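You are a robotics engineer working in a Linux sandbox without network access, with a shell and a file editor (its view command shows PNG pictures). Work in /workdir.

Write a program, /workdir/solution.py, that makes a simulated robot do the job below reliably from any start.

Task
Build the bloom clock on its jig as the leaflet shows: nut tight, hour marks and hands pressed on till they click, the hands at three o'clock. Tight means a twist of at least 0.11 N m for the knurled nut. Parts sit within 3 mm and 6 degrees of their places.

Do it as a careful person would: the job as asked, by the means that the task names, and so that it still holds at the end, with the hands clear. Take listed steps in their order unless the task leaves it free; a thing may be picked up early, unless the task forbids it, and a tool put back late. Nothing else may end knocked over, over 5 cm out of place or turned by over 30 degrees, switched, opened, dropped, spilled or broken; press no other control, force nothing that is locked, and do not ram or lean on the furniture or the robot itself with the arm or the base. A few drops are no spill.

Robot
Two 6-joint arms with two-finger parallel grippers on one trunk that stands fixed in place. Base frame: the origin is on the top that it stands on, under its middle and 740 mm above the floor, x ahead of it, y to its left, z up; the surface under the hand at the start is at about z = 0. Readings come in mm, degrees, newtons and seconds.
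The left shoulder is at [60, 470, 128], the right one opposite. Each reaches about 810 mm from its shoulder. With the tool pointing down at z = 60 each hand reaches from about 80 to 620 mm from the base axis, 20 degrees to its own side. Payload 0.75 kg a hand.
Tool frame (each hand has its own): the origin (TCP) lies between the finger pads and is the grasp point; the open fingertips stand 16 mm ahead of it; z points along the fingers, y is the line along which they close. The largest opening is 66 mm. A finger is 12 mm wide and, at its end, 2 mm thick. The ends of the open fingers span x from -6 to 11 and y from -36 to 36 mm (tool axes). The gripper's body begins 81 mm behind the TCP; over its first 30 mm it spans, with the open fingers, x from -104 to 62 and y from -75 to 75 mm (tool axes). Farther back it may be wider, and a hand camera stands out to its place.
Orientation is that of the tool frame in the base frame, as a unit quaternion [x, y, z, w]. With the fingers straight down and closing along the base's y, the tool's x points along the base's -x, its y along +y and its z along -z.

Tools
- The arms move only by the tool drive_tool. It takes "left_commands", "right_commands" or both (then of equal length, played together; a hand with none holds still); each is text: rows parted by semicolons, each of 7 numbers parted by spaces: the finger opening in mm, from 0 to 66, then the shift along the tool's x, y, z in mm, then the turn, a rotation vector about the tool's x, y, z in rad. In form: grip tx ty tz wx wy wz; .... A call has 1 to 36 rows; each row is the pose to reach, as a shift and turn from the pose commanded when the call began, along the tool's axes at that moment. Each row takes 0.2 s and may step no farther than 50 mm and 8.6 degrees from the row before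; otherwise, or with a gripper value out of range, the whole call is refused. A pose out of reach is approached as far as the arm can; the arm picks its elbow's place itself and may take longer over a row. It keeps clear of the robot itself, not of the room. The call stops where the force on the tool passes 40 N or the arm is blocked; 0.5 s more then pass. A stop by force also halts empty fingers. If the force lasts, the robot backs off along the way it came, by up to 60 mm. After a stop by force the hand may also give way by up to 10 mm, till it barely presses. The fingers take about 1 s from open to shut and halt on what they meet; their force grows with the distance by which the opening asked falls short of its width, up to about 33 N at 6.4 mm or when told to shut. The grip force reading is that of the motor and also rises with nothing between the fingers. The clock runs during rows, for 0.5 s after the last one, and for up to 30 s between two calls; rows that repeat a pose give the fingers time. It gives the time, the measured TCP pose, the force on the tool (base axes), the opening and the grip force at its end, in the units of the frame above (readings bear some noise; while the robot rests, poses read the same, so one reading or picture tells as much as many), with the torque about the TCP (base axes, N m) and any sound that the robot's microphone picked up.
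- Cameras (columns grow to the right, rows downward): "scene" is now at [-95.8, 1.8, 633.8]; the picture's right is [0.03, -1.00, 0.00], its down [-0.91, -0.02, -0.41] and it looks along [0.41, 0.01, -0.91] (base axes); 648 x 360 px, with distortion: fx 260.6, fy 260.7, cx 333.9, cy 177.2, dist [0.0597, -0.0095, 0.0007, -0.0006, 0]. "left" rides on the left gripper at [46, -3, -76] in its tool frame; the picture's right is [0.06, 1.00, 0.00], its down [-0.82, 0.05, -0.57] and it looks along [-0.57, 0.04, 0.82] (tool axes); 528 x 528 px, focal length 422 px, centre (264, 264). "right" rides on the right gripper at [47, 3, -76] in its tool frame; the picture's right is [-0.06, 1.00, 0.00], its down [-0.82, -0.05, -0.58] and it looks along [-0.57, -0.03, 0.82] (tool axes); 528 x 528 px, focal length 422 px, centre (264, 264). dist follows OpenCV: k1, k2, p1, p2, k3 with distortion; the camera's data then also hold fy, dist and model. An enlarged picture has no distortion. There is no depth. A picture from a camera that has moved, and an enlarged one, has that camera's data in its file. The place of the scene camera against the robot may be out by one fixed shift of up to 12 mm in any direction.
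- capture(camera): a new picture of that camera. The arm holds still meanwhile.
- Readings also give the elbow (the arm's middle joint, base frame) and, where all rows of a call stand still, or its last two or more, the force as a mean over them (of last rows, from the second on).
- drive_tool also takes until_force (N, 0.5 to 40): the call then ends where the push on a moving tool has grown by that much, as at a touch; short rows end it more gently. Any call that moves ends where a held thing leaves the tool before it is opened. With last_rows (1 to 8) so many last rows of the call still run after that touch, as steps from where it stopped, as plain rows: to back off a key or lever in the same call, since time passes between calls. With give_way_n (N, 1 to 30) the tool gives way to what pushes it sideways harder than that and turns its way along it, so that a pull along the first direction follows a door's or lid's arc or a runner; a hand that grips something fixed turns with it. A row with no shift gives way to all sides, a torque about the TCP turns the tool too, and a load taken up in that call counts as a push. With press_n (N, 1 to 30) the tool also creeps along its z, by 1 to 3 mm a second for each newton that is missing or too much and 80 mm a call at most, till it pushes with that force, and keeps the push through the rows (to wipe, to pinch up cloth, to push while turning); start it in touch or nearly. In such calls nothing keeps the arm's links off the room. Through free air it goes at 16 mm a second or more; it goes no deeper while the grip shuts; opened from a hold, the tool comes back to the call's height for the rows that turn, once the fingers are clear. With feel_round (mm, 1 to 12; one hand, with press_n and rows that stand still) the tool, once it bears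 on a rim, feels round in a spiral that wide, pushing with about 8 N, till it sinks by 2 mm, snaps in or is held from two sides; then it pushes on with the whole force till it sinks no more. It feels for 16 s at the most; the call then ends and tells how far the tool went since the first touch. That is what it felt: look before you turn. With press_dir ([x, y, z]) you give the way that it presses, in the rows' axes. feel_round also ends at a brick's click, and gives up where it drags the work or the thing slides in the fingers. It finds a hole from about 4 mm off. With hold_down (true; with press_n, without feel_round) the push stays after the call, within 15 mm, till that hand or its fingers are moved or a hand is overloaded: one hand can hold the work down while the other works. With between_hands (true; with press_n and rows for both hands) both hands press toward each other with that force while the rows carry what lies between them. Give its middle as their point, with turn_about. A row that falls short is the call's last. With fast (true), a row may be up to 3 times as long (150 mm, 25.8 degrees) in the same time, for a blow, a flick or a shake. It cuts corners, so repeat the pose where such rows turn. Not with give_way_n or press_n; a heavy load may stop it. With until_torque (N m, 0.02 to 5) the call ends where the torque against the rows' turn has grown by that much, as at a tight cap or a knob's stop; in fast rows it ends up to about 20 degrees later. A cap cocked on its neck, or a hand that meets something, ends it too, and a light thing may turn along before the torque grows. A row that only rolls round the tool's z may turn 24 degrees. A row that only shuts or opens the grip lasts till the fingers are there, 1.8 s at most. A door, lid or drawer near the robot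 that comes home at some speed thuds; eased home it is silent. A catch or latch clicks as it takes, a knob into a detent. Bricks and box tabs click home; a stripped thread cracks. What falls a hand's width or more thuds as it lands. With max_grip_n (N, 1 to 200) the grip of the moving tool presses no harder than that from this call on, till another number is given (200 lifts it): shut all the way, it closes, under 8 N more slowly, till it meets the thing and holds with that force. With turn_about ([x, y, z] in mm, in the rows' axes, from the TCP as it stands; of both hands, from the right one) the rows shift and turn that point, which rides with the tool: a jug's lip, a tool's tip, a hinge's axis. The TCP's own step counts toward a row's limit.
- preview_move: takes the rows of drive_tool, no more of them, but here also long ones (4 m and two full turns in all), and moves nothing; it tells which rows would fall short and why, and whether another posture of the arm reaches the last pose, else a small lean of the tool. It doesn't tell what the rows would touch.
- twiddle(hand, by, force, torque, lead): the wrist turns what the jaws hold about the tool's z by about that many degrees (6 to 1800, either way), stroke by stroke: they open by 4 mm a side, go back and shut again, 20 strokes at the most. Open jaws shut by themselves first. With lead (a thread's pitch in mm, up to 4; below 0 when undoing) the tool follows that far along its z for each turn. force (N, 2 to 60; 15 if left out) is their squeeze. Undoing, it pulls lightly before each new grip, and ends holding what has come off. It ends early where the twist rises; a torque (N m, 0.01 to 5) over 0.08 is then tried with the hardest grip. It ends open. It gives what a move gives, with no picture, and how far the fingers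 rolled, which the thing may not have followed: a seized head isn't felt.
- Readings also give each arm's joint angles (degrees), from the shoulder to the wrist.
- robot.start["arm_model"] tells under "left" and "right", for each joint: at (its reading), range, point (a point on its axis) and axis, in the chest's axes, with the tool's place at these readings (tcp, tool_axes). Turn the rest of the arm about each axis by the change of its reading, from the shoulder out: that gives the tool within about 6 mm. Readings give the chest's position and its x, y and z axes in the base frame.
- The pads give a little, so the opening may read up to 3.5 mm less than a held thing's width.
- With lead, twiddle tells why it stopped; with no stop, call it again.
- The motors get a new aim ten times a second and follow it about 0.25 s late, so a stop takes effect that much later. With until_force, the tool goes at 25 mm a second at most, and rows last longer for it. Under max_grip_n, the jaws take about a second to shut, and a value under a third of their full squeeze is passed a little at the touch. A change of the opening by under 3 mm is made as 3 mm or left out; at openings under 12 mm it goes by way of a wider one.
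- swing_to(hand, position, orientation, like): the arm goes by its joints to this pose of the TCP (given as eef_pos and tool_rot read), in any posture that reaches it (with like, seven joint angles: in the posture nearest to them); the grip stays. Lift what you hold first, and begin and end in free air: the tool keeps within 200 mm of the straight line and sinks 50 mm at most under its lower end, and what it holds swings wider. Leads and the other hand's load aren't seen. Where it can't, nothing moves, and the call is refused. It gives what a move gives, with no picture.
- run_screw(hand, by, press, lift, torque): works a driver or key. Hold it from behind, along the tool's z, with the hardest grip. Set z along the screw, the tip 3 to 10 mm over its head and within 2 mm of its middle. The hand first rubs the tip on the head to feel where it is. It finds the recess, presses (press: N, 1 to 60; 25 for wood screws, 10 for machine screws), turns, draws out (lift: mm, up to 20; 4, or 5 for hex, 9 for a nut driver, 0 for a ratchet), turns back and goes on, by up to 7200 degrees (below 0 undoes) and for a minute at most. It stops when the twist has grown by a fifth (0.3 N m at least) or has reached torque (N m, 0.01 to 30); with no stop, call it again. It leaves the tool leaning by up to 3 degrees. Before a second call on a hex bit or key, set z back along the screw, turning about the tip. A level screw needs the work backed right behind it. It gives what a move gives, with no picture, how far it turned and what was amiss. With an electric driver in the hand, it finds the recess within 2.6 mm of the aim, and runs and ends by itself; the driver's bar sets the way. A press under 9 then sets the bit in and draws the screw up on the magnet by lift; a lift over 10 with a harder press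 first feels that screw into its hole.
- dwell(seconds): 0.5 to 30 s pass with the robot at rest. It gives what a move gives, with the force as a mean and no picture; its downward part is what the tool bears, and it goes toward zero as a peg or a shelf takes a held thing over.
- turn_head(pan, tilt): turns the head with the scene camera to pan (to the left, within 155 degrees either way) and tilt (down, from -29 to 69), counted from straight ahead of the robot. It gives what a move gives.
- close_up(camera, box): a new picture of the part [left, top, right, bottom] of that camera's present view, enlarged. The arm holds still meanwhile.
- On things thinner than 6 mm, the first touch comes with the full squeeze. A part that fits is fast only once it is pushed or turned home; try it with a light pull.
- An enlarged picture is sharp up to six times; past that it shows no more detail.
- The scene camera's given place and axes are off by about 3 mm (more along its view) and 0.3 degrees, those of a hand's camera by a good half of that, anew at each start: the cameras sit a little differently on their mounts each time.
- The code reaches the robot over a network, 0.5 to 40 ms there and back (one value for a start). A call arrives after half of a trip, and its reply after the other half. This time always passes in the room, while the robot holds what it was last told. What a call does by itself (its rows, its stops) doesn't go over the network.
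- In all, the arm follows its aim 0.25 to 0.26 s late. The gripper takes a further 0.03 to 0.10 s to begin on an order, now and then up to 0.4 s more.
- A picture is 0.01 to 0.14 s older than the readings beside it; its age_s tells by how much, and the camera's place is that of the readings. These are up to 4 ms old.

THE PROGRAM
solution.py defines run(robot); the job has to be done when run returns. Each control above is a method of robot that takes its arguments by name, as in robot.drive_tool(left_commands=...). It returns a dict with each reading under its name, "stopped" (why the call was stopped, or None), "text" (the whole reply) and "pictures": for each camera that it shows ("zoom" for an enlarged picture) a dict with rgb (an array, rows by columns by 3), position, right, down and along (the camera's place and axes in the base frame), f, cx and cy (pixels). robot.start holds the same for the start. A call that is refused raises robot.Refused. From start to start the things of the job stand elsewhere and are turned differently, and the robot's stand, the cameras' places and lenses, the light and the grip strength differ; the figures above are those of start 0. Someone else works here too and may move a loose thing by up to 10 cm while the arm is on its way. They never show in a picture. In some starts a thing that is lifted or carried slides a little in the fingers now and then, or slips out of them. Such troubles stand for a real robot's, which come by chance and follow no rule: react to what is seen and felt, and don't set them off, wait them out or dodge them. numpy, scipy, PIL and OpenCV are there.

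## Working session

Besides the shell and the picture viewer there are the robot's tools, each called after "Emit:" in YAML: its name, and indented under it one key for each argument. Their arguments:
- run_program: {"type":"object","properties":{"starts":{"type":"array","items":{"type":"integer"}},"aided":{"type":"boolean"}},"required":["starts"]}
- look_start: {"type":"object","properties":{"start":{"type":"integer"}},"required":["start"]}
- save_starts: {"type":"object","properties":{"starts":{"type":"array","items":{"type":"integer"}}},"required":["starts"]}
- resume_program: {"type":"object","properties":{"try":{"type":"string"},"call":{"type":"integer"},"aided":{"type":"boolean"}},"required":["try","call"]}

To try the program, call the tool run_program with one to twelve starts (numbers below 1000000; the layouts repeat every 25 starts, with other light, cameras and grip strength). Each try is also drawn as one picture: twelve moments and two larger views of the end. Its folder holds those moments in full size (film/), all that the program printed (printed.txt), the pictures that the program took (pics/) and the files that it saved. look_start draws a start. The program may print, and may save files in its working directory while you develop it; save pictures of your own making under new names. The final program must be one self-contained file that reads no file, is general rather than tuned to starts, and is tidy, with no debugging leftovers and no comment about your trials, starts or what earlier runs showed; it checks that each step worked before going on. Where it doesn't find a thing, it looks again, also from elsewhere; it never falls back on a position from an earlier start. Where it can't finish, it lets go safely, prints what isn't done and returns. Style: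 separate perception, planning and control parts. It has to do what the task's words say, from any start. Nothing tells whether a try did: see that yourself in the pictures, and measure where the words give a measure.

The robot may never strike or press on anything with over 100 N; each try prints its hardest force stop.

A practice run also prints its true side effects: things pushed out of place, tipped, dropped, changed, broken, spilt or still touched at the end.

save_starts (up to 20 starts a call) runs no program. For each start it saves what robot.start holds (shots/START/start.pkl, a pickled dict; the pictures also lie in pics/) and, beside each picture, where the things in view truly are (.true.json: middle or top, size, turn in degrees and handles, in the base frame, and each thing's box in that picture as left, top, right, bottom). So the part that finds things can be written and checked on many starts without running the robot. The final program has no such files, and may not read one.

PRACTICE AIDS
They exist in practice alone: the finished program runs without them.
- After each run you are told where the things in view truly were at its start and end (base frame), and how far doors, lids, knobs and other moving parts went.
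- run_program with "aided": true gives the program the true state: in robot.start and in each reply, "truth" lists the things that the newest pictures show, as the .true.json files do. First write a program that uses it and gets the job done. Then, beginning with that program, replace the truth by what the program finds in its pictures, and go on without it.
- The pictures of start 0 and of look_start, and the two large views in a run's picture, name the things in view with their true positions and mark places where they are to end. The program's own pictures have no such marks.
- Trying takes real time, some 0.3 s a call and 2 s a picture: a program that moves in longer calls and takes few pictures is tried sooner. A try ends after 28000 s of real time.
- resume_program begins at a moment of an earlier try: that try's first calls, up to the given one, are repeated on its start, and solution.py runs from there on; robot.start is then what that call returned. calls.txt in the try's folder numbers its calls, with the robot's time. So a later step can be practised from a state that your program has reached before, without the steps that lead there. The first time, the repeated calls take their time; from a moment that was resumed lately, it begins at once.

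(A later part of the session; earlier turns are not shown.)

```bash
cd /workdir; cat src/g_close.py; cat exp/trace.py exp/main.py src/t_run.py
```

```text
# ======================================================================================
# Perception: measuring things closely, with a hand's camera
# ======================================================================================

def turned_body(piece):
    return np.concatenate([circle(radius, height, 40) for radius, height in piece])


def case_body():
    """The movement's case, with its rounded edges."""
    insets = np.array([(0, 2, 2), (2, 0, 2), (2, 2, 0), (0.6, 0.6, 2), (0.6, 2, 0.6), (2, 0.6, 0.6)])
    return np.concatenate([box_corners(CASE_BOX[0] + inset, CASE_BOX[1] - inset) for inset in insets])


def blade_body(kind):
    length, width = BLADE_LENGTH[kind], BLADE_HALF_WIDTH[kind]
    corners = [(5.5, 2.93), (0.72 * length, width), (length, 0)]
    return np.array([(x, side * y, z) for x, y in corners for side in (-1, 1) for z in (0, 0.9)])


@lru_cache(maxsize=None)
def bodies_of(kind):
    """The corners of each convex body of a part."""
    extra = [case_body()] if kind == "movement" else [blade_body(kind)] if kind in BLADE_LENGTH else []
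    return [turned_body(piece) for piece in PIECES[kind]] + extra


def corners_of(part):
    return apply(part.frame, np.concatenate(bodies_of(part.kind)))


def centre_of(part):
    """The middle of the box round a part."""
    corners = corners_of(part)
    return (corners.min(0) + corners.max(0)) / 2


def tilt_of_sight(view, frame):
    """How far from its axis a part is seen."""
    return angle_between(frame[:3, 2], view.eye - frame[:3, 3])


def mark_outline(kind, view, frame):
    """What is seen at a graze mirrors its surroundings, so the edges of such faces are left out."""
    pin, head = (turned_body(piece) for piece in PIECES[kind])
    end, (_, bevel, top), eye = PIECES[kind][0][0], PIECES[kind][1], apply(inverse(frame), view.eye)

    def facing(edges, rise):
        return (unit(eye - edges[:, 0]) * unit(unit(edges[:, 0] * [1, 1, 0]) + rise * UP)).sum(1)

    stem, rim = (silhouette_edges(view, frame, body, 1.0, [other]) for body, other in ((pin, head), (head, pin)))
    if unit(eye - top[1] * UP)[2] > 0.06:
        upper, lower = circle_edges(*top, 40), circle_edges(*bevel, 32)
        creases = np.r_[upper[np.abs(facing(upper, 1) - 0.25) > 0.25], lower[facing(lower, 0) > 0.2]]
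        return [(goldness(view), np.r_[stem, rim[rim[:, 0, 2] < bevel[1] - 0.1]]), (view.rgb, creases)]
    creases = [(view.rgb, np.r_[circle_edges(*end, 10), silhouette_edges(view, frame, pin, 1.5)])] if eye[2] < 0 else []
    return [(goldness(view), np.r_[stem, rim]), *creases]


def cap_outline(kind, view, frame):
    """The top of an upright mark; its sides may mirror what it stands on."""
    return [(view.rgb, silhouette_edges(view, frame, turned_body(PIECES[kind][1][1:]), 1.0))]


def washer_outline(kind, view, frame):
    return [(redness(view), silhouette_edges(view, frame, turned_body(PIECES[kind][0]), 1.2))]


def nut_outline(kind, view, frame):
    radius, top = PIECES[kind][0][-1]
    rise = 90 - tilt_of_sight(view, frame)
    bore, height = (BORE[kind], top) if rise > 0 else (NUT_COUNTERSINK, 0)
    end = [circle_edges(bore, height, 32), circle_edges(radius, height, 32)] if abs(rise) > 10 else []
    side = [silhouette_edges(view, frame, turned_body(PIECES[kind][0]), 1.2)] if abs(rise) < 25 or abs(frame[2, 2]) < 0.5 else []
    return [(view.rgb, np.concatenate(end + side))]


def hand_outline(kind, view, frame):
    hub, blade, (radius, top) = turned_body(PIECES[kind][0]), blade_body(kind), PIECES[kind][0][-1]
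    rings = np.r_[circle_edges(BORE[kind], top, 16), circle_edges(radius, top, 20)]
    creases = [(view.rgb, rings)] if tilt_of_sight(view, frame) < 80 else []
    return [(tealness(view), silhouette_edges(view, frame, hub, 1.0, [blade])),
            (tealness(view), silhouette_edges(view, frame, blade, 2.0, [hub])), *creases]


def shaft_outline(lowest, view, frame):
    """The movement's threaded bush, its white sleeve and its pin, from a height upward."""
    images = goldness(view), view.channel(-0.6, 0, 1.3), goldness(view)
    shown = [(image, turned_body([(radius, max(height, lowest)) for radius, height in piece]))
             for image, piece in zip(images, PIECES["movement"]) if piece[-1][1] > lowest + 1]
    return [(image, silhouette_edges(view, frame, body, 0.6, [above for _, above in shown[index + 1:]]))
            for index, (image, body) in enumerate(shown)]


def movement_outline(kind, view, frame):
    """A side of the case that is seen at a graze does not look dark, and is taken to be hidden."""
    shaft, case, eye = [turned_body(piece) for piece in PIECES[kind]], case_body(), apply(inverse(frame), view.eye)
    grazed = (np.abs(eye[:2]) - CASE_HALF < 0.12 * np.linalg.norm(eye)) & (case[:, :2] * eye[:2] > 0) & (np.abs(eye[:2]) > CASE_HALF)
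    case[:, :2] -= 0.12 * (CASE_TOP - case[:, 2:]) * grazed * np.sign(eye[:2])
    return [(darkness(view), silhouette_edges(view, frame, case, 2.0, shaft))] + shaft_outline(0, view, frame)


OUTLINES = {"small mark": mark_outline, "large mark": mark_outline, "washer": washer_outline, "nut": nut_outline,
            "hour hand": hand_outline, "minute hand": hand_outline, "movement": movement_outline}


def outline_of(kind):
    return partial(OUTLINES[kind], kind)


def jig_outline(view, frame):
    base = turned_body([(JIG_RADIUS, 0), (JIG_RADIUS, JIG_TOP - 0.5)])
    tops = [circle_edges(POST_RADIUS - 0.4, POST_TOP, 12) + [place, np.zeros(3)] for place in circle(POST_CIRCLE, 0, 6)]
    bracket = [(NEST_OUTER, NEST_GAP), (NEST_OUTER, NEST_OUTER), (NEST_GAP, NEST_OUTER),
               (NEST_GAP, NEST_INNER), (NEST_INNER, NEST_INNER), (NEST_INNER, NEST_GAP)]
    tops += [polygon_edges(np.c_[bracket, np.full(6, NEST_TOP)] @ rot_z(turn), 3) for turn in range(0, 360, 90)]
    return [(woodness(view), silhouette_edges(view, frame, base, 6)), (view.rgb, np.concatenate(tops))]


def finger_outline(opening, view, frame):
    corners = np.array([[-4.2, 0.6, 8], [-1.6, -0.13, 16], [9.0, -0.13, 16], [10.2, 7.3, 6]]) + [0, opening / 2, 0]
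    return [(darkness(view), polygon_edges(chain, 0.8, closed=False)) for chain in (corners[::-1], corners * [1, -1, 1])]


def resting(kind, middle, floor, turn):
    """A part that rests on a top with this turn, with its middle over a place."""
    frame = pose(middle, turn) @ pose(-GRIPS[kind].middle * UP)
    return Part(kind, shifted(frame, (floor - corners_of(Part(kind, frame))[:, 2].min()) * UP))


def locate_shaft(view, movement, lowest):
    """The movement's frame, shifted level to where its shaft is seen, which is bare from a height upward."""
    outline, middle = partial(shaft_outline, lowest), (lowest + height_of("movement")) / 2
    seen = apply(search_outline(view, outline, movement, 4, 0.4).frame, middle * UP)
    frame = pose(view.on_plane(view.project(seen), movement[2, 3] + middle) - middle * UP, movement[:3, :3])
    frame, share, _ = fit_outline([view], outline, frame, (1, 1, 0, 0, 0, 0), (0.8, 0.5, 0.3))
    trace("shaft", view, Part("movement", frame), part=Part("movement", movement), share=share)
    if share < 0.5:
        raise Trouble("the movement's shaft is not to be seen")
    return frame


def kinds_like(kind):
    return [other for other in PIECES if family(other) == family(kind)]


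def ways_to_lie(part):
    """How a part that was found roughly may truly lie on a level top."""
    kind, frame = part
    if kind in (*MARKS, "nut"):
        turns = [np.eye(3), rot_y(180)] + [rot_z(way) @ rot_y(tilt) for tilt in (44, 90) for way in range(0, 360, 15) if kind in MARKS]
        return [resting(size, middle_of(part), corners_of(part)[:, 2].min(), turn) for size in kinds_like(kind) for turn in turns]
    turns = [0] if kind in ROUND else np.arange(-9, 9.1, 1.5)
    return [Part(size, frame @ pose(rotation=rot_z(turn))) for size in kinds_like(kind) for turn in turns]


def ways_to_fall(part):
    """How a part that was found roughly may lie or lean in any way."""
    if part.kind in BLADE_LENGTH:
        ways = [way for way in range(0, 360, 4) if abs(wrap(way - heading(part.frame[:3, 0]), 180)) < 35]
        turns = [rot_z(way) @ rot_y(dip) @ rot_x(roll) for way in ways for dip in range(-45, 31, 15) for roll in range(0, 360, 45)]
    else:
        tilts = range(0, {"washer": 91, "movement": 31}.get(part.kind, 181), 15)
        axes = [rot_z(way) @ rot_y(tilt) for tilt in tilts
                for way in np.linspace(0, 360, int(24 * np.sin(np.radians(tilt))) + 1, endpoint=False)]
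        turns = [axis @ rot_z(spin) for axis in axes for spin in ([0] if part.kind in ROUND else range(0, 90, 6))]
    parts = [Part(size, pose(rotation=turn)) for size in kinds_like(part.kind) for turn in turns]
    return [Part(other.kind, shifted(other.frame, centre_of(part) - centre_of(other))) for other in parts]


def ways_to_turn(part):
    """How a part may have turned about its axis."""
    spins = [0] if part.kind in ROUND else np.arange(-24, 24.1, 2)
    return [Part(part.kind, part.frame @ pose(rotation=rot_z(spin))) for spin in spins]


def ways_to_slide(part):
    """How a part may have slid down between the fingers."""
    return [Part(part.kind, shifted(part.frame, -depth * UP)) for depth in range(0, 17 if part.kind == "movement" else 7, 2)]


def ways_to_pivot(part, closing):
    """How a part may have turned between fingers that close along a direction."""
    middle = pose(middle_of(part))
    pivots = [middle @ nudge(np.r_[0, 0, 0, angle * closing]) @ inverse(middle) for angle in range(-28, 29, 4)]
    return [Part(kind, pivot @ frame) for pivot in pivots for kind, frame in ways_to_turn(part)]


def fit_part(view, guesses, reach, tilt=0.0, held=False):
    """The kind and the fit of the best of some guesses.

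    The part is sought within reach across the line of sight, and its axis within the tilt.
    Unless it is held, it keeps the height that was guessed.
    """
    found = [(search_outline(view, outline_of(guess.kind), guess.frame, reach), guess) for guess in guesses]
    found.sort(key=lambda item: -evidence(item[0]))
    fits = []
    for (frame, _, _), (kind, guess) in found[:4]:
        if not held:
            frame = pose(view.on_plane(view.project(frame[:3, 3]), guess[2, 3]), frame[:3, :3])
        lean = max(tilt, 5.0 if abs(frame[2, 2]) < 0.9 and len(guesses) > 1 else 0.0)
        spin = 0.0 if kind in ROUND else 3.0
        fits.append((kind, fit_outline([view], outline_of(kind), frame, (2, 2, 2 * held, lean, lean, spin))))
    LOG[:] = [(round(f.share, 2), k[:2], round(angle_between(f.frame[:3, 2], UP))) for k, f in fits]
    return max(fits, key=lambda item: evidence(item[1]))


def measure_part(view, guesses, reach, tilt=0.0, held=False):
    """The best of some guesses, fitted to a picture; None if none of them fits."""
    kind, fit = fit_part(view, guesses, reach, tilt, held)
    return Part(kind, fit.frame) if fit.share > 0.6 else None


def measure_lying(view, part):
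    """The kind and the fit of a part that was found roughly, if it lies on a level top, be that higher or lower than was thought."""
    kind, fit = fit_part(view, ways_to_lie(part), 16 if part.kind == "movement" else 10)
    turns = (0, 0, 0 if kind in ROUND else 3) if abs(fit.frame[2, 2]) > 0.97 else (4, 4, 0)
    free = fit_outline([view], outline_of(kind), fit.frame, (8, 8, 8, *turns))
    LOG.append(("free", round(fit.share, 2), round(free.share, 2), round(free.frame[2, 3] - fit.frame[2, 3], 1)))
    on_other_top = abs(free.frame[2, 3] - fit.frame[2, 3]) > 2.5 and free.frame[2, 3] > -1.5
    return kind, free if kind != "movement" and on_other_top and free.share > max(fit.share, 0.8) else fit


def crossing(eyes, points):
    """Where the lines from some eyes through some points come nearest to each other."""
    across = [np.eye(3) - np.outer(ray, ray) for ray in unit(np.subtract(points, eyes))]
    return np.linalg.solve(sum(across), sum(matrix @ eye for matrix, eye in zip(across, eyes)))


def measure_fallen(views, part):
    """The kind and the fit of a part that lies or leans in any way, from two pictures."""
    def sought(view, guess):
        return search_outline(view, outline_of(guess.kind), guess.frame, 16, 1.1)

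    def fitted(kind, found):
        outline, spreads = outline_of(kind), np.array([4, 4, 4, 12, 12, 12 * (kind not in ROUND)])
        frame = pose(crossing([view.eye for view in views], [fit.frame[:3, 3] for fit in found]), found[0].frame[:3, :3])
        frame = fit_outline(views, outline, frame, spreads, (3, 2, 1.2, 0.8)).frame
        return Fit(frame, *np.mean([fit_outline([view], outline, frame, spreads / 8)[1:] for view in views], 0))

    first = sorted(((sought(views[0], guess), guess) for guess in ways_to_fall(part)), key=lambda item: -item[0].share)
    both = [(guess.kind, [fit, sought(views[1], guess)]) for fit, guess in first[:150]]
    both.sort(key=lambda item: -sum(fit.share for fit in item[1]))
    fits = [(kind, fitted(kind, found)) for kind, found in both[:16]]
    LOG[:] = [(round(f.share, 2), k[:2], round(angle_between(f.frame[:3, 2], UP))) for k, f in fits]
    return max(fits, key=lambda item: item[1].share)


def measure_on_rim(views, part):
    """The kind and the fit of a nut that stands on its rim; before the painting, that can't be told."""
    floor = corners_of(part)[:, 2].min()
    guesses = [resting(part.kind, middle_of(part), floor, rot_z(way) @ rot_y(90)) for way in range(0, 360, 10)]
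    fits = [fit_part(view, guesses, 12)[1] for view in views if floor < NEST_FLOOR]
    return part.kind, max(fits, key=lambda fit: fit.share, default=Fit(part.frame, 0.0, 0))


def measure_loose(views, part):
    """How a part that was found roughly lies; None if that is not plain from one picture, or not made out in two."""
    kind, fit = max((measure_lying(view, part) for view in views), key=lambda item: item[1].share)
    if fit.share < 0.84 and len(views) > 1:
        other_kind, other = (measure_on_rim if part.kind == "nut" else measure_fallen)(views, part)
        if other.share > fit.share + 0.08:
            kind, fit = other_kind, other
    return levelled(Part(kind, fit.frame)) if fit.share > (0.68 if len(views) > 1 else 0.84) else None


def measure_cap(view, mark):
    """An upright mark, as it is seen by its top alone; None if it is not there."""
    outline = partial(cap_outline, mark.kind)
    frame, share, _ = fit_outline([view], outline, search_outline(view, outline, mark.frame, 4).frame, (1, 1, 1, 0, 0, 0))
    top = view.project(apply(frame, circle(3, height_of(mark.kind))))
    golden = view.sample(gold_mask(view).astype(np.float32), top[None]).mean()
    LOG[:] = [share, golden]
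    return Part(mark.kind, frame) if share > 0.8 and golden > 0.5 else None


def measure_again(view, part):
    """A loose part that has been examined, as it is seen from where the hand is about to take it; None if it is not there."""
    seen = measure_part(view, [part], 4, 0.0 if abs(part.frame[2, 2]) > 0.97 else 2.0)
    return measure_cap(view, part) if seen is None and part.kind in MARKS and part.frame[2, 2] > 0.97 else seen


def measure_seated(view, part):
    """A part that was pressed in, as it is seen in its seat; None if it is not there."""
    seen = measure_cap(view, part) if part.kind in MARKS else measure_part(view, ways_to_turn(part), 5, held=True)
    near = seen is not None and flat_distance(seen.frame[:3, 3], part.frame[:3, 3]) < 3 and seen.frame[2, 3] > part.frame[2, 3] - 3
    return seen if near else None


def measure_in_fingers(view, part, closing):
    """A held part as it is seen, also if it has slid or turned; None if it is not there."""
    def bettered(fit, guesses):
        other = fit if fit.share > 0.88 else fit_part(view, guesses, 7, 3.0, held=True)[1]
        return other if other.share > fit.share + 0.05 and evidence(other) > evidence(fit) + 3 else fit

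    fit = fit_outline([view], outline_of(part.kind), part.frame, (2, 2, 2, 3, 3, 3 * (part.kind not in ROUND)))
    shares = [round(fit.share, 2)]
    fit = bettered(fit, ways_to_slide(part))
    shares.append(round(fit.share, 2))
    fit = bettered(fit, ways_to_pivot(part, closing) + ways_to_pivot(Part(part.kind, fit.frame), closing))
    LOG[:] = shares + [round(fit.share, 2)]
    return Part(part.kind, fit.frame) if fit.share > 0.55 else None


import pickle,time,os,glob
np.set_printoptions(precision=2, suppress=True, linewidth=200)
_T=[]; _R=[None]; LOG=[]
def small(v):
    d=dict(v.__dict__); d['rgb']=np.clip(d['rgb'],0,255).astype(np.uint8); d['channels']={}; return d
def now():
    return max(a.reply['time'] for a in _R[0].arms.values()) if _R[0] else 0
def trace(tag,view,result,**kw):
    n=len(_T); _T.append(tag); txt=f'{n:3d} t={now():.0f} {tag}'
    kw={k:(tuple(v) if isinstance(v,Part) else v) for k,v in kw.items()}
    if isinstance(result,Part):
        txt+=f' {result.kind} {result.frame[:3,3]} tilt {angle_between(result.frame[:3,2],UP):.1f} {LOG}'
        if 'part' in kw: d=inverse(kw['part'][1])@result.frame; txt+=f' d={result.frame[:3,3]-kw["part"][1][:3,3]} {turn_vector(d[:3,:3])}'
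    elif view is not None and 'part' in kw: txt+=f' NONE {kw["part"][0]} {kw["part"][1][:3,3]} {LOG}'
    txt+=''.join(f' {k}={np.round(np.array(v,float),2) if not isinstance(v,str) else v}' for k,v in kw.items() if k!='part' and np.size(v)<13)
    open('trace.txt','a').write(txt.replace('np.float64','')+'\n')
    if view is not None:
        pickle.dump((tag,small(view),tuple(result) if isinstance(result,Part) else result,kw,{s:(a.tool,a.opening) for s,a in _R[0].arms.items()}),open(f'v{n:03d}.pkl','wb'))
_drive=drive_together
def drive_together(aims,**o):
    try: _drive(aims,**o)
    finally:
        for self,rows in aims.items():
            r=self.reply; extra=[l for l in r['text'].split('\n') if not l.startswith(('left','right','time','chest','head')) or 'out of reach' in l]
            P_,A_=joint_axes(self.stated_base,self.read); F_=np.array(r[self.side+'_wrist_force']); tau=-((np.cross(self.stated[:3,3]-P_,F_)/1000+r[self.side+'_ft_torque'])*A_).sum(1)
            open('tau.txt','a').write(' '.join(f'{x:.3f}' for x in (r['time'],self.side=='right',*tau,*(self.aim-self.aim_for(self.joints)),*self.joints))+'\n')
            open('drive.txt','a').write(f"{r['time']:.1f} {self.side[0]} n={len(rows)} {self.tool[:3,3]} q={self.joints.round(1)} F={np.array(r[self.side+'_wrist_force'])} op={self.opening} gf={r[self.side+'_grasp_force']} {r['stopped'] or ''} {extra or ''}\n")
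_settle=Arm.settle
def _slog(self,point,target,within,*a,**k):
    t=self.reply['time']; ok=False
    try: _settle(self,point,target,within,*a,**k); ok=True
    finally: trace('settle',None,None,ok=ok,secs=self.reply['time']-t,miss=target-apply(self.tool,point))
Arm.settle=_slog
class _Proxy:
    def __init__(s,robot): s._r=robot; s.start=robot.start; s.Refused=robot.Refused; s.calls=0; s.last_time=0; s.timed_call=0
    def __getattr__(s,name):
        f=getattr(s._r,name)
        def call(*a,**k):
            s.calls+=1; r=f(*a,**k)
            if 'time' in r: s.last_time=r['time']; s.timed_call=s.calls
            return r
        return call
def _plain(x):
    if isinstance(x,tuple) and hasattr(x,'_fields'): return ('@'+type(x).__name__,[_plain(v) for v in x],id(x))
    if isinstance(x,list): return [_plain(v) for v in x]
    if isinstance(x,dict): return {k:_plain(v) for k,v in x.items()}
    return x
def _fancy(x,memo):
    if isinstance(x,tuple) and x and isinstance(x[0],str) and x[0][:1]=='@':
        if x[2] not in memo: memo[x[2]]=globals()[x[0][1:]](*[_fancy(v,memo) for v in x[1]])
        return memo[x[2]]
    if isinstance(x,list): return [_fancy(v,memo) for v in x]
    if isinstance(x,dict): return {k:_fancy(v,memo) for k,v in x.items()}
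    return x
def _holders(rig): return dict(cal=rig.calibration,bench=rig.bench,cams=rig.cameras,rig=rig,**rig.arms,**getattr(rig,'extra',{}))
def checkpoint(name):
    rig=_R[0]; rob=rig.link.robot; ok=(np.ndarray,list,dict,tuple,float,int,str,bool,type(None))
    r=rob.dwell(seconds=0.5)
    state={k:{n:_plain(v) for n,v in o.__dict__.items() if isinstance(v,ok) and n not in('arms','extra')} for k,o in _holders(rig).items()}
    run=os.path.basename(os.getcwd())
    pickle.dump(dict(name=name,start=dict(rob.start),calls=rob.calls,time=r['time'],n=len(_T),state=state),open(f'/workdir/ckpt/{run}_{rob.calls}_{r["time"]:.1f}.pkl','wb'))
    open('trace.txt','a').write(f'== checkpoint {name} call {rob.calls} t={r["time"]:.1f}\n')
def begin(robot,make=None):
    rob=_Proxy(robot); t=robot.start['time']; ck=None
    if t>1:
        s=os.getcwd().split('_')[-1]; s=[p for p in os.path.basename(os.getcwd()).split('_') if p.startswith('start')][0]
        fs=sorted(glob.glob(f'/workdir/ckpt/*_{s}_*.pkl'),key=lambda f:abs(float(f[:-4].split('_')[-1])-t))
        ck=pickle.load(open(fs[0],'rb')); rob.start=ck['start']; rob.calls=ck['calls']; _T.extend([0]*ck['n']); print('resumed',fs[0],t)
    rig=(make or Rig)(rob); _R[0]=rig
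    if ck:
        memo={}
        for k,o in _holders(rig).items(): o.__dict__.update(_fancy(ck['state'].get(k,{}),memo))
        for a in rig.arms.values(): a.take(robot.start)
    return rig,ck and ck['name']

def run(robot):
    import traceback
    try: job(robot)
    except Exception: open('trace.txt','a').write(traceback.format_exc()); print('EXC')
def make(robot):
    J=Job(robot); J.rig.extra=dict(hand=J.hand,lefthand=J.supply.hands[1],pair=J.pair,job=J); return J.rig
def why(t):
    import traceback
    return str(t) if isinstance(t,Trouble) else 'Error '+traceback.format_exc()
def job(robot):
    rig,stage=begin(robot,make); J=rig.extra['job']; steps=J.steps(); names=[n for n,_ in steps]
    at=0 if stage is None else names.index(stage)+1
    for name,step in steps[at:]:
        if name in SKIP: continue
        if not carried_out(J,name,step):
            print('FAILED at',name); trace('FAILED',None,None)
            if not GO_ON: return
        if name==STOP: break
    rig.make_way(); print('done')
SKIP=[]; STOP=None; GO_ON=False
_print=print
def print(*a):
    if a and ': ' not in str(a[0]): _print(*a)


TRIES = 8


def worked(name, action):
    """Does something, and tells whether it went through; prints what went wrong."""
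    try:
        action()
    except (Trouble, ArithmeticError, LookupError, RuntimeError, TypeError, ValueError, cv2.error) as trouble:
        print(f"{name}: {trouble}")
        trace("TROUBLE", None, None, why=why(trouble))
        return False
    return True


def carried_out(job, name, step):
    """Tries a step till it is done, getting clear after each mishap; tells whether it is done."""
    for _ in range(TRIES):
        if worked(name, step):
            checkpoint(name)
            return True
        any(worked("getting clear", job.recover) for _ in range(3))
    return False


def run(robot):
    job = Job(robot)
    steps = job.steps()
    while steps and carried_out(job, *steps[0]):
        steps.pop(0)
    if steps:
        worked("letting go", job.supply.empty_hands)
        worked("parking", job.rig.make_way)
        print("Not done:", ", ".join(name for name, _ in steps))
    else:
        print("The clock is built.")
```

```bash
cd /workdir; cat src/l_plan.py src/p_rig.py src/r_pair.py
```

```text
# ======================================================================================
# Planning: postures, ways and looks
# ======================================================================================

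# About where a hand's camera is in the tool frame, and the way from there to the fingertips.
EYE = np.mean(list(CAMERA_PLACE.values()), 0)
SIGHT = unit(np.array([-43.0, 0.0, 89.0]))


def elbow_room(base, joints):
    """How much farther the elbow may go toward the wall."""
    return apply(base, rot_z(joints[0]) @ rot_y(joints[1]) @ UPPER_ARM)[1] - ELBOW_LEAST_Y


def posture(base, tool):
    """Joint angles for a tool pose, if they lie within the ranges that are used."""
    joints = joints_for(base, tool)
    usable = joints is not None and np.all((joints > JOINT_LOW) & (joints < JOINT_HIGH)) and elbow_room(base, joints) > 0
    return joints if usable else None


def strain(joints):
    """How awkward a posture is."""
    return max(0, 75 - joints[2]) / 8 + (joints[3] / 60) ** 2 + max(0, 45 - joints[4]) / 12 + (joints[5] / 110) ** 2


def by_cost(options, extra):
    """Of (cost, option) pairs, those that are possible, in the order of their cost once extra(option) is added."""
    queue = [(cost, index, False, option) for index, (cost, option) in enumerate(options)]
    heapify(queue)
    while queue and queue[0][0] < np.inf:
        cost, index, whole, option = heappop(queue)
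        if whole:
            yield cost, option
        else:
            heappush(queue, (cost + extra(option), index, True, option))


def cheapest(options):
    return next(options, (np.inf, None))


def park_posture(base):
    """Where an arm waits, out of the scene camera's way."""
    return posture(base, pose(base[:3, 3] * [1, 0.8, 0] + [240, 0, 300], TOOL_DOWN))


def raised(base, joints, height):
    """A posture lifted till the TCP is at least this high, and drawn in or out as far as that needs."""
    tool = tool_pose(base, joints)
    inward = -rot_z(joints[0])[:, 0]
    for pull in sorted(range(-200, 200, 20), key=abs):
        result = posture(base, shifted(tool, max(0, height - tool[2, 3]) * UP + pull * inward))
        if result is not None:
            return result
    return joints


def leg_size(base, start, end):
    """How far the TCP goes and how far the tool turns between two postures, at the quickest rate on the way."""
    tools = [tool_pose(base, joints) for joints in np.linspace(start, end, 5)]
    steps = [inverse(before) @ after for before, after in zip(tools, tools[1:])]
    return (4 * max(np.linalg.norm(step[:3, 3]) for step in steps),
            4 * max(turn_size(step) for step in steps))


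def gentle_shares(strides):
    """The share of a way that is done after each row, if it is so many full strides long and begins and ends gently."""
    count = int(strides) + 3
    paces = np.minimum(np.minimum(np.arange(count) + 1, count - np.arange(count)), 3)
    return np.cumsum(paces) / paces.sum()


def plan_slide(base, start, goal, stride):
    """Postures, one for each row, that take the tool straight from one pose to another."""
    step = inverse(start) @ goal
    strides = max(np.linalg.norm(step[:3, 3]) / stride, turn_size(step) / 5)
    postures = [joints_for(base, blend(start, goal, share)) for share in gentle_shares(strides)]
    if any(joints is None for joints in postures):
        raise Trouble("a pose is out of reach")
    return postures


def fewest_joints(rates, miss, enough):
    """A change of one or two of the finer joints that makes up for a miss, given how each joint moves the point."""
    best = (np.inf, None)
    for chosen in ([], [0], [4], [3], [0, 4], [3, 4], [0, 3]):
        change = np.zeros(6)
        if chosen:
            change[chosen] = np.linalg.lstsq(rates[chosen].T, miss, rcond=None)[0]
        left = np.linalg.norm(miss - change @ rates)
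        effort = np.abs(change) @ np.linalg.norm(rates, axis=1) / max(np.linalg.norm(miss), 1e-3)
        best = min(best, (100 * max(0, left - enough) + len(chosen) + effort + 0.4 * (3 in chosen), change), key=lambda pair: pair[0])
    return best[1]


def grow_way(free, start, goal, between):
    """A free way, found by growing trees from both its ends toward each other and toward random postures."""
    chance, trees = np.random.default_rng(), [[[start]], [[goal]]]

    def grown(tree, aim):
        branch = min(tree, key=lambda branch: np.linalg.norm(branch[-1] - aim))
        for joints in np.linspace(branch[-1], aim, int(np.linalg.norm(aim - branch[-1]) / 10) + 2)[1:]:
            if not free(branch[-1], joints):
                break
            branch = branch + [joints]
            tree.append(branch)
        return branch

    for turn in range(400):
        aim = chance.dirichlet(np.full(3, 0.3)) @ [start, goal, between] + chance.normal(0, [8, 12, 12, 15, 15, 15])
        one = grown(trees[turn % 2], np.clip(aim, JOINT_LOW, JOINT_HIGH))
        other = grown(trees[1 - turn % 2], one[-1])
        if np.allclose(one[-1], other[-1]):
            return other + one[::-1] if turn % 2 else one + other[::-1]
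    raise NoWay("there is no free way")


def plan_way(solids, base, start, goal, opening, held=None, keep=25.0):
    """Postures between which an arm can go straight, as low as it keeps clear. The ends may lie nearer to things."""
    ends = [(tool_pose(base, joints)[:3, 3], clearance(solids, base, joints, opening, held, keep)) for joints in (start, goal)]
    least_room = min(elbow_room(base, start), 0) - 3

    def free(before, after, growth=0.08):
        length, turn = leg_size(base, before, after)
        for joints in np.linspace(before, after, int(length / 15 + turn / 8) + 2):
            place = tool_pose(base, joints)[:3, 3]
            need = min(keep, *(gap - 1 + growth * np.linalg.norm(place - end) for end, gap in ends))
            if elbow_room(base, joints) < least_room or clearance(solids, base, joints, opening, held, keep) < need:
                return False
        return True

    def drawn_back(joints, distance):
        result = posture(base, backed(tool_pose(base, joints), distance))
        return joints if result is None else result

    for growth, (first, last) in product((0.15, 0.03), product((0, 45), repeat=2)):
        out, back = drawn_back(start, first), drawn_back(goal, last)
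        for middle, height in product(([], [park_posture(base)]), (0, 60, 100, 130, 170, 230, 300)):
            way = [start, out, raised(base, out, height), *middle, raised(base, back, height), back, goal]
            way = way[:1] + [after for before, after in zip(way, way[1:]) if np.abs(after - before).max() > 1e-3]
            if all(free(before, after, growth) for before, after in zip(way, way[1:])):
                return way[1:]
    way, kept = grow_way(free, start, goal, park_posture(base)), [0]
    while kept[-1] < len(way) - 1:
        here = kept[-1]
        kept.append(next((index for index in range(len(way) - 1, here + 1, -1) if free(way[here], way[index])), here + 1))
    return [way[index] for index in kept[1:]]


def looking(target, distance, turn):
    """The tool pose with this turn whose camera has a point in line with the fingertips."""
    return pose(target - turn @ (EYE + distance * SIGHT), turn)


def in_sight(solids, eye, point, radius):
    """Whether a ball round a point can be seen, but for what is right next to it."""
    span = np.linalg.norm(eye - point)
    steps = np.arange(2 * radius + 6, span, 4.0)
    line = point + steps[:, None] * (eye - point) / span
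    return all(np.all(solid.distance(line) > radius * (1 - steps / span)) for solid in solids)


def merged(bench, found, eye):
    """The loose parts, from those found in a new picture and those known before; a tipped nut may not show in one."""
    solids, parts = bench.solids(bench.loose), list(found)
    for old in bench.loose:
        near = [new for new in parts if same_part(new, old)]
        hidden = not in_sight(solids, eye, middle_of(old) + 3 * UP, 0) or not in_sight(solids, eye + [0, 0, -40], middle_of(old), 0)
        if near and bench.is_examined(old) or hidden or old.kind == "nut" and tilt_of(old.frame) > 15:
            parts = [new for new in parts if not any(new is other for other in near)] + [old]
    return parts


def plan_looks(solids, base, target, distance, opening, avoid=(), best_pitch=0):
    """Tool poses, with their costs, from which the hand's camera sees a point, from other sides than those to be avoided."""
    def hindrance(tool):
        free = in_sight(solids, apply(tool, EYE), target, 8) and clearance(solids, base, posture(base, tool), opening) > 15
        return 0 if free else np.inf

    options = []
    for yaw, pitch in product(range(-165, 181, 15), (0, -15, 15, -30, 30)):
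        tool = looking(target, distance, tool_turn(yaw, pitch))
        joints = posture(base, tool)
        if joints is not None and all(angle_between(tool[:3, :3] @ SIGHT, sight) > 20 for sight in avoid):
            options.append((strain(joints) + abs(pitch - best_pitch) / 20, tool))
    return by_cost(options, hindrance)


def plan_face_looks(solids, base, face, count, keep):
    """Postures from which a hand's camera sees the face, as unlike each other as may be; an easy one comes first."""
    options, outward = [], heading(face[:3, 3] - base[:3, 3])
    for distance, bearing, slant, roll in product((230, 330, 450, 600), (-50, -20, 0, 20, 50),
                                                  (10, 30, 45, 57), (-100, -45, 0, 45, 100)):
        turn = tool_turn(outward + bearing + roll)
        turn = swing_onto(turn @ SIGHT, rot_z(outward + bearing) @ rot_y(-slant) @ -UP) @ turn
        joints = posture(base, looking(face[:3, 3], distance, turn))
        if joints is not None and joints[1] > -25 and clearance(solids, base, joints, WIDE_OPEN, None, keep + 1) > keep:
            options.append((strain(joints) + abs(distance - 330) / 50 + slant / 30, joints))
    chosen = [joints for _, joints in sorted(options, key=lambda option: option[0])[:1]]
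    while 0 < len(chosen) < min(count, len(options)):
        chosen.append(max((joints for _, joints in options),
                          key=lambda joints: min(np.linalg.norm((joints - other) * [2, 2, 2, 1, 1.5, 0.6]) for other in chosen)))
    return chosen[:1] + sorted(chosen[1:], key=lambda joints: joints[5])


# ======================================================================================
# Control: arms and cameras together
# ======================================================================================

HEAD_POSES = [{"pan": -17, "tilt": 56}, {"pan": -10, "tilt": 60}, {"pan": -23, "tilt": 53}]


class Rig:
    """The robot with what it knows of itself and of the bench."""

    def __init__(self, robot):
        self.link = Link(robot)
        self.arms = {side: Arm(self.link, side) for side in SHOULDER}
        self.calibration = Calibration({side: arm.stated[:3, :3].T @ stated_frame(robot.start["pictures"][side])[:3, :3]
                                        for side, arm in self.arms.items()})
        self.cameras = Cameras(self.link, self.arms, self.calibration)
        self.bench = Bench()
        self.head_poses = cycle(HEAD_POSES)

    def travel(self, arm, goal, held=None, keep=25.0):
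        """Takes an arm to a posture, round all that is known to stand on the bench."""
        if goal is None:
            raise Trouble("a pose is out of reach")
        way = plan_way(self.bench.solids(), arm.base, arm.joints, goal, max(arm.opening, arm.grip), held, keep)
        if way:
            arm.follow(way)

    def park(self, arm):
        if np.abs(arm.joints - park_posture(arm.base)).max() > 8:
            self.travel(arm, park_posture(arm.base))

    def make_way(self, arm=None):
        """Parks each arm but this one."""
        for other in self.arms.values():
            if other is not arm:
                self.park(other)

    def set_up(self):
        """Finds out where the fixed things stand and how the arms and cameras truly sit."""
        self.calibration.forget()
        self.adopt_calibration()
        for arm in self.arms.values():
            arm.rest()
            self.park(arm)
            self.sight_fingertips(arm)
        self.link.call("turn_head", **next(self.head_poses))
        self.calibrate_scene()
        self.survey_fixtures()
        for arm in self.arms.values():
            self.calibrate(arm, 8)
        if flat_distance(self.locate_face()[1][:3, 3], self.bench.face[:3, 3]) > 2:
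            raise Trouble("the face has been moved")
        self.survey_fixtures()

    def survey_fixtures(self):
        view, bench = self.cameras.survey(), self.bench
        bench.jig = find_jig(view)
        bench.leaflet = None if bench.jig is None else find_leaflet(view, bench.jig)
        if bench.leaflet is None:
            raise Trouble("the jig or the leaflet is not to be seen")
        bench.board = find_board(view, bench.jig)
        bench.loose = find_parts(view, bench)

    def survey(self):
        """Looks over the bench anew; parts that were seen closely, or that are hidden now, are kept in mind."""
        self.make_way()
        view, bench = self.cameras.survey(), self.bench
        board = find_board(view, bench.jig)
        bench.board = bench.board if board is None else board
        bench.loose = [part for part in merged(bench, find_parts(view, bench), view.eye) if bench.lacks(part.kind)]
        trace("survey", None, None, n=[sum(part.kind == kind for part in bench.loose) for kind in PIECES], board=board if board is None else [*board[:2, 3], heading(board[:3, 0])])

    def adopt_calibration(self):
        for side, arm in self.arms.items():
            arm.base, arm.offsets = self.calibration.bases[side], self.calibration.offsets[side]
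        self.bench.bases = list(self.calibration.bases.values())

    def calibrate_scene(self, levels=(FACE_THICKNESS, FACE_REST_TOP + FACE_THICKNESS)):
        """Shows the face to the scene camera; its painted side lies at one of these heights."""
        view, face = self.locate_face()
        self.calibration.add_face(face, min(levels, key=lambda level: abs(level - face[2, 3])))
        self.add_sighting("scene", view.stated, inverse(view.frame) @ face)

    def add_sighting(self, camera, stated, seen):
        self.calibration.add_sighting(camera, stated, seen)
        self.calibration.solve()
        self.adopt_calibration()
        self.bench.note_face(self.calibration.faces[-1])

    def find_face(self):
        self.make_way()
        self.bench.note_face(self.locate_face()[1])

    def locate_face(self):
        """A picture of the scene camera, and the face's pose in it."""
        for height in (FACE_REST_TOP + FACE_THICKNESS, FACE_THICKNESS):
            middle = spot_face(self.cameras.whole("scene"), [320, 40, height], 280)
            if middle is not None:
                view, guess = self.cameras.close("scene", middle, 115), pose(middle)
                variants = face_variants(view, guess, np.arange(-45, 45, 1.5), scales=(0.97, 1, 1.03))
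                face = fit_face(view, search_face(view, guess, 20, variants))
                face = face if face is None else face_upright(view, face)
                if face is not None:
                    return view, face
        raise Trouble("the face is not to be seen")

    def sight_fingertips(self, arm):
        views = [self.cameras.close(arm.side, apply(arm.tool, FINGERTIPS + [0, side * arm.opening / 2, 0]), 16) for side in (-1, 1)]
        for view in views:
            view.covers = []
        outline = partial(finger_outline, arm.opening)
        tool, share, _ = fit_outline(views, outline, arm.tool, (3, 3, 3, 0, 0, 0), (4, 2.5, 1.2, 0.6, 0.3))
        if share > 0.7:
            self.calibration.add_fingertips(arm.side, apply(inverse(views[0].frame) @ tool, FINGERTIPS))

    def calibrate(self, arm, count):
        """Shows the face to a hand's camera from several postures, keeping well clear while little is known."""
        known = sum(sighting.camera == arm.side for sighting in self.calibration.sightings)
        for joints in plan_face_looks(self.bench.solids(), arm.base, self.bench.face, count, 65 if known < 3 else 35):
            with suppress(Trouble):
                self.travel(arm, joints, keep=50 if known < 3 else 30)
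                known += self.sight_face(arm, known < 2)
        self.park(arm)
        if known < 4:
            raise Trouble(f"the {arm.side} hand's camera does not make out the face")

    def sight_face(self, arm, rough):
        guess = self.bench.face
        view = self.cameras.close(arm.side, guess[:3, 3], 150 if rough else 110)
        middle = spot_face(view, guess[:3, 3], 100)
        if middle is None:
            return False
        turn = swing_onto(guess[:3, 3] - view.eye, middle - view.eye)
        guess = pose(view.eye + turn @ (guess[:3, 3] - view.eye), turn @ guess[:3, :3])
        variants = face_variants(view, guess, np.arange(-9, 9.1, 1.5), (-6, -3, 0, 3, 6), np.arange(0.88, 1.13, 0.03))
        face = fit_face(view, search_face(view, guess, 15, variants))
        if face is not None:
            self.add_sighting(arm.side, arm.read, inverse(view.frame) @ face)
        return face is not None


# ======================================================================================
# Control: carrying the face with both hands
# ======================================================================================

class Pair:
    """Carries the face level between the open fingers of both hands, which press lightly on its rim."""

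    SQUEEZE = 7.0

    def __init__(self, rig):
        self.rig, self.bench, self.arms = rig, rig.bench, rig.arms
        self.frame = self.face = self.origin = self.bearings = None
        self.bite = self.gap = self.squeeze = 0.0

    def move(self, frame, gap=0.0, squeeze=SQUEEZE, stride=10.0):
        """Takes the frame that the hands stand round to a new pose, changing their gap and their squeeze on the way."""
        step = inverse(self.frame) @ frame
        shares = gentle_shares(max(np.linalg.norm(step[:3, 3]) / stride, turn_size(step) / 2.5,
                                   abs(gap - self.gap) / 3, abs(squeeze - self.squeeze) / 2))
        aims = {}
        for side, arm in self.arms.items():
            postures, biases = [], []
            for share in (0, *shares):
                between = blend(self.frame, frame, share)
                apart, force = self.gap + share * (gap - self.gap), self.squeeze + share * (squeeze - self.squeeze)
                postures.append(joints_for(arm.base, between @ tool_at_rim(self.bearings[side], self.bite, apart)))
                if postures[-1] is None:
                    raise Trouble("a pose is out of reach")
                inward = -between[:3, :3] @ rot_z(self.bearings[side])[:, 0]
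                biases.append(arm.bias_for(postures[-1], rim_point(self.bite), inward * force))
            aims[arm] = list(arm.aims_through(postures[1:], postures[0]) + np.array(biases[1:] + biases[-1:] * 2))
        self.frame, self.gap, self.squeeze = frame, gap, squeeze
        drive_together(aims)

    def look(self):
        """Notes the face's pose as the scene camera sees it, if it is about where it is thought to be."""
        guess = self.face
        view = self.rig.cameras.close("scene", guess[:3, 3], 110)
        face = fit_face(view, search_face(view, guess, 8, face_variants(view, guess, np.arange(-4.5, 5, 1.5), (-4, 0, 4))), 5)
        trace("face", view, face, off=None if face is None else face[:3, 3] - guess[:3, 3], turn=None if face is None else turn_vector(face[:3, :3] @ guess[:3, :3].T), z=None if face is None else face[2, 3])
        if face is None:
            raise Trouble("the face is not where it should be")
        self.face = face

    def take(self, seat, deepest=10.0):
        """Closes both hands on the face's rim, with the fingertips no farther under it than this."""
        self.face = self.bench.face
        self.origin = pose(self.face[:3, 3], rot_z(heading(self.face[:3, 0])))
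        self.bite, self.gap, self.squeeze = min(max(self.origin[2, 3] - FACE_THICKNESS - 3, 0), deepest), RIM_GAP, 0.0
        bases = {side: arm.base for side, arm in self.arms.items()}
        self.bearings = plan_rim_hold(self.bench.solids(face=False), bases, self.origin, seat, self.bite)
        self.frame = shifted(self.origin, 40 * UP)
        for side, arm in self.arms.items():
            arm.grip = RIM_OPENING
            self.rig.travel(arm, posture(arm.base, self.frame @ tool_at_rim(self.bearings[side], self.bite, RIM_GAP)))
        self.look()
        if flat_distance(self.face[:3, 3], self.origin[:3, 3]) > 3:
            raise Trouble("the face has been moved")
        self.move(self.origin, RIM_GAP, 0)
        self.move(self.origin, 0, 0)
        self.move(self.origin)
        self.face = self.origin

    def carry(self, goal, stride=10.0):
        self.move(goal @ inverse(self.face) @ self.frame, stride=stride)
        self.face = goal

    def bring_to(self, goal, within, stride=10.0):
        """Moves the face till it is seen at a pose."""
        for _ in range(6):
            self.carry(goal, stride)
            self.look()
            if flat_distance(self.face[:3, 3], goal[:3, 3]) < within and turn_size(inverse(goal) @ self.face) < 1 + within / 2:
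                return

    def lift(self, height):
        self.carry(shifted(self.face, (height - self.face[2, 3]) * UP))

    def let_go(self):
        self.move(self.frame, 0, 0)
        self.move(self.frame, RIM_GAP, 0)
        self.move(shifted(self.frame, 40 * UP), RIM_GAP, 0)

    def recover(self):
        """After a mishap, puts the face back where it was taken."""
        if self.squeeze > 0:
            if flat_distance(self.face[:3, 3], self.origin[:3, 3]) > 5:
                self.lift(FACE_HEIGHT + 60)
                self.carry(shifted(self.origin, (FACE_HEIGHT + 60 - self.origin[2, 3]) * UP), 20)
            self.carry(self.origin)
            self.let_go()
```

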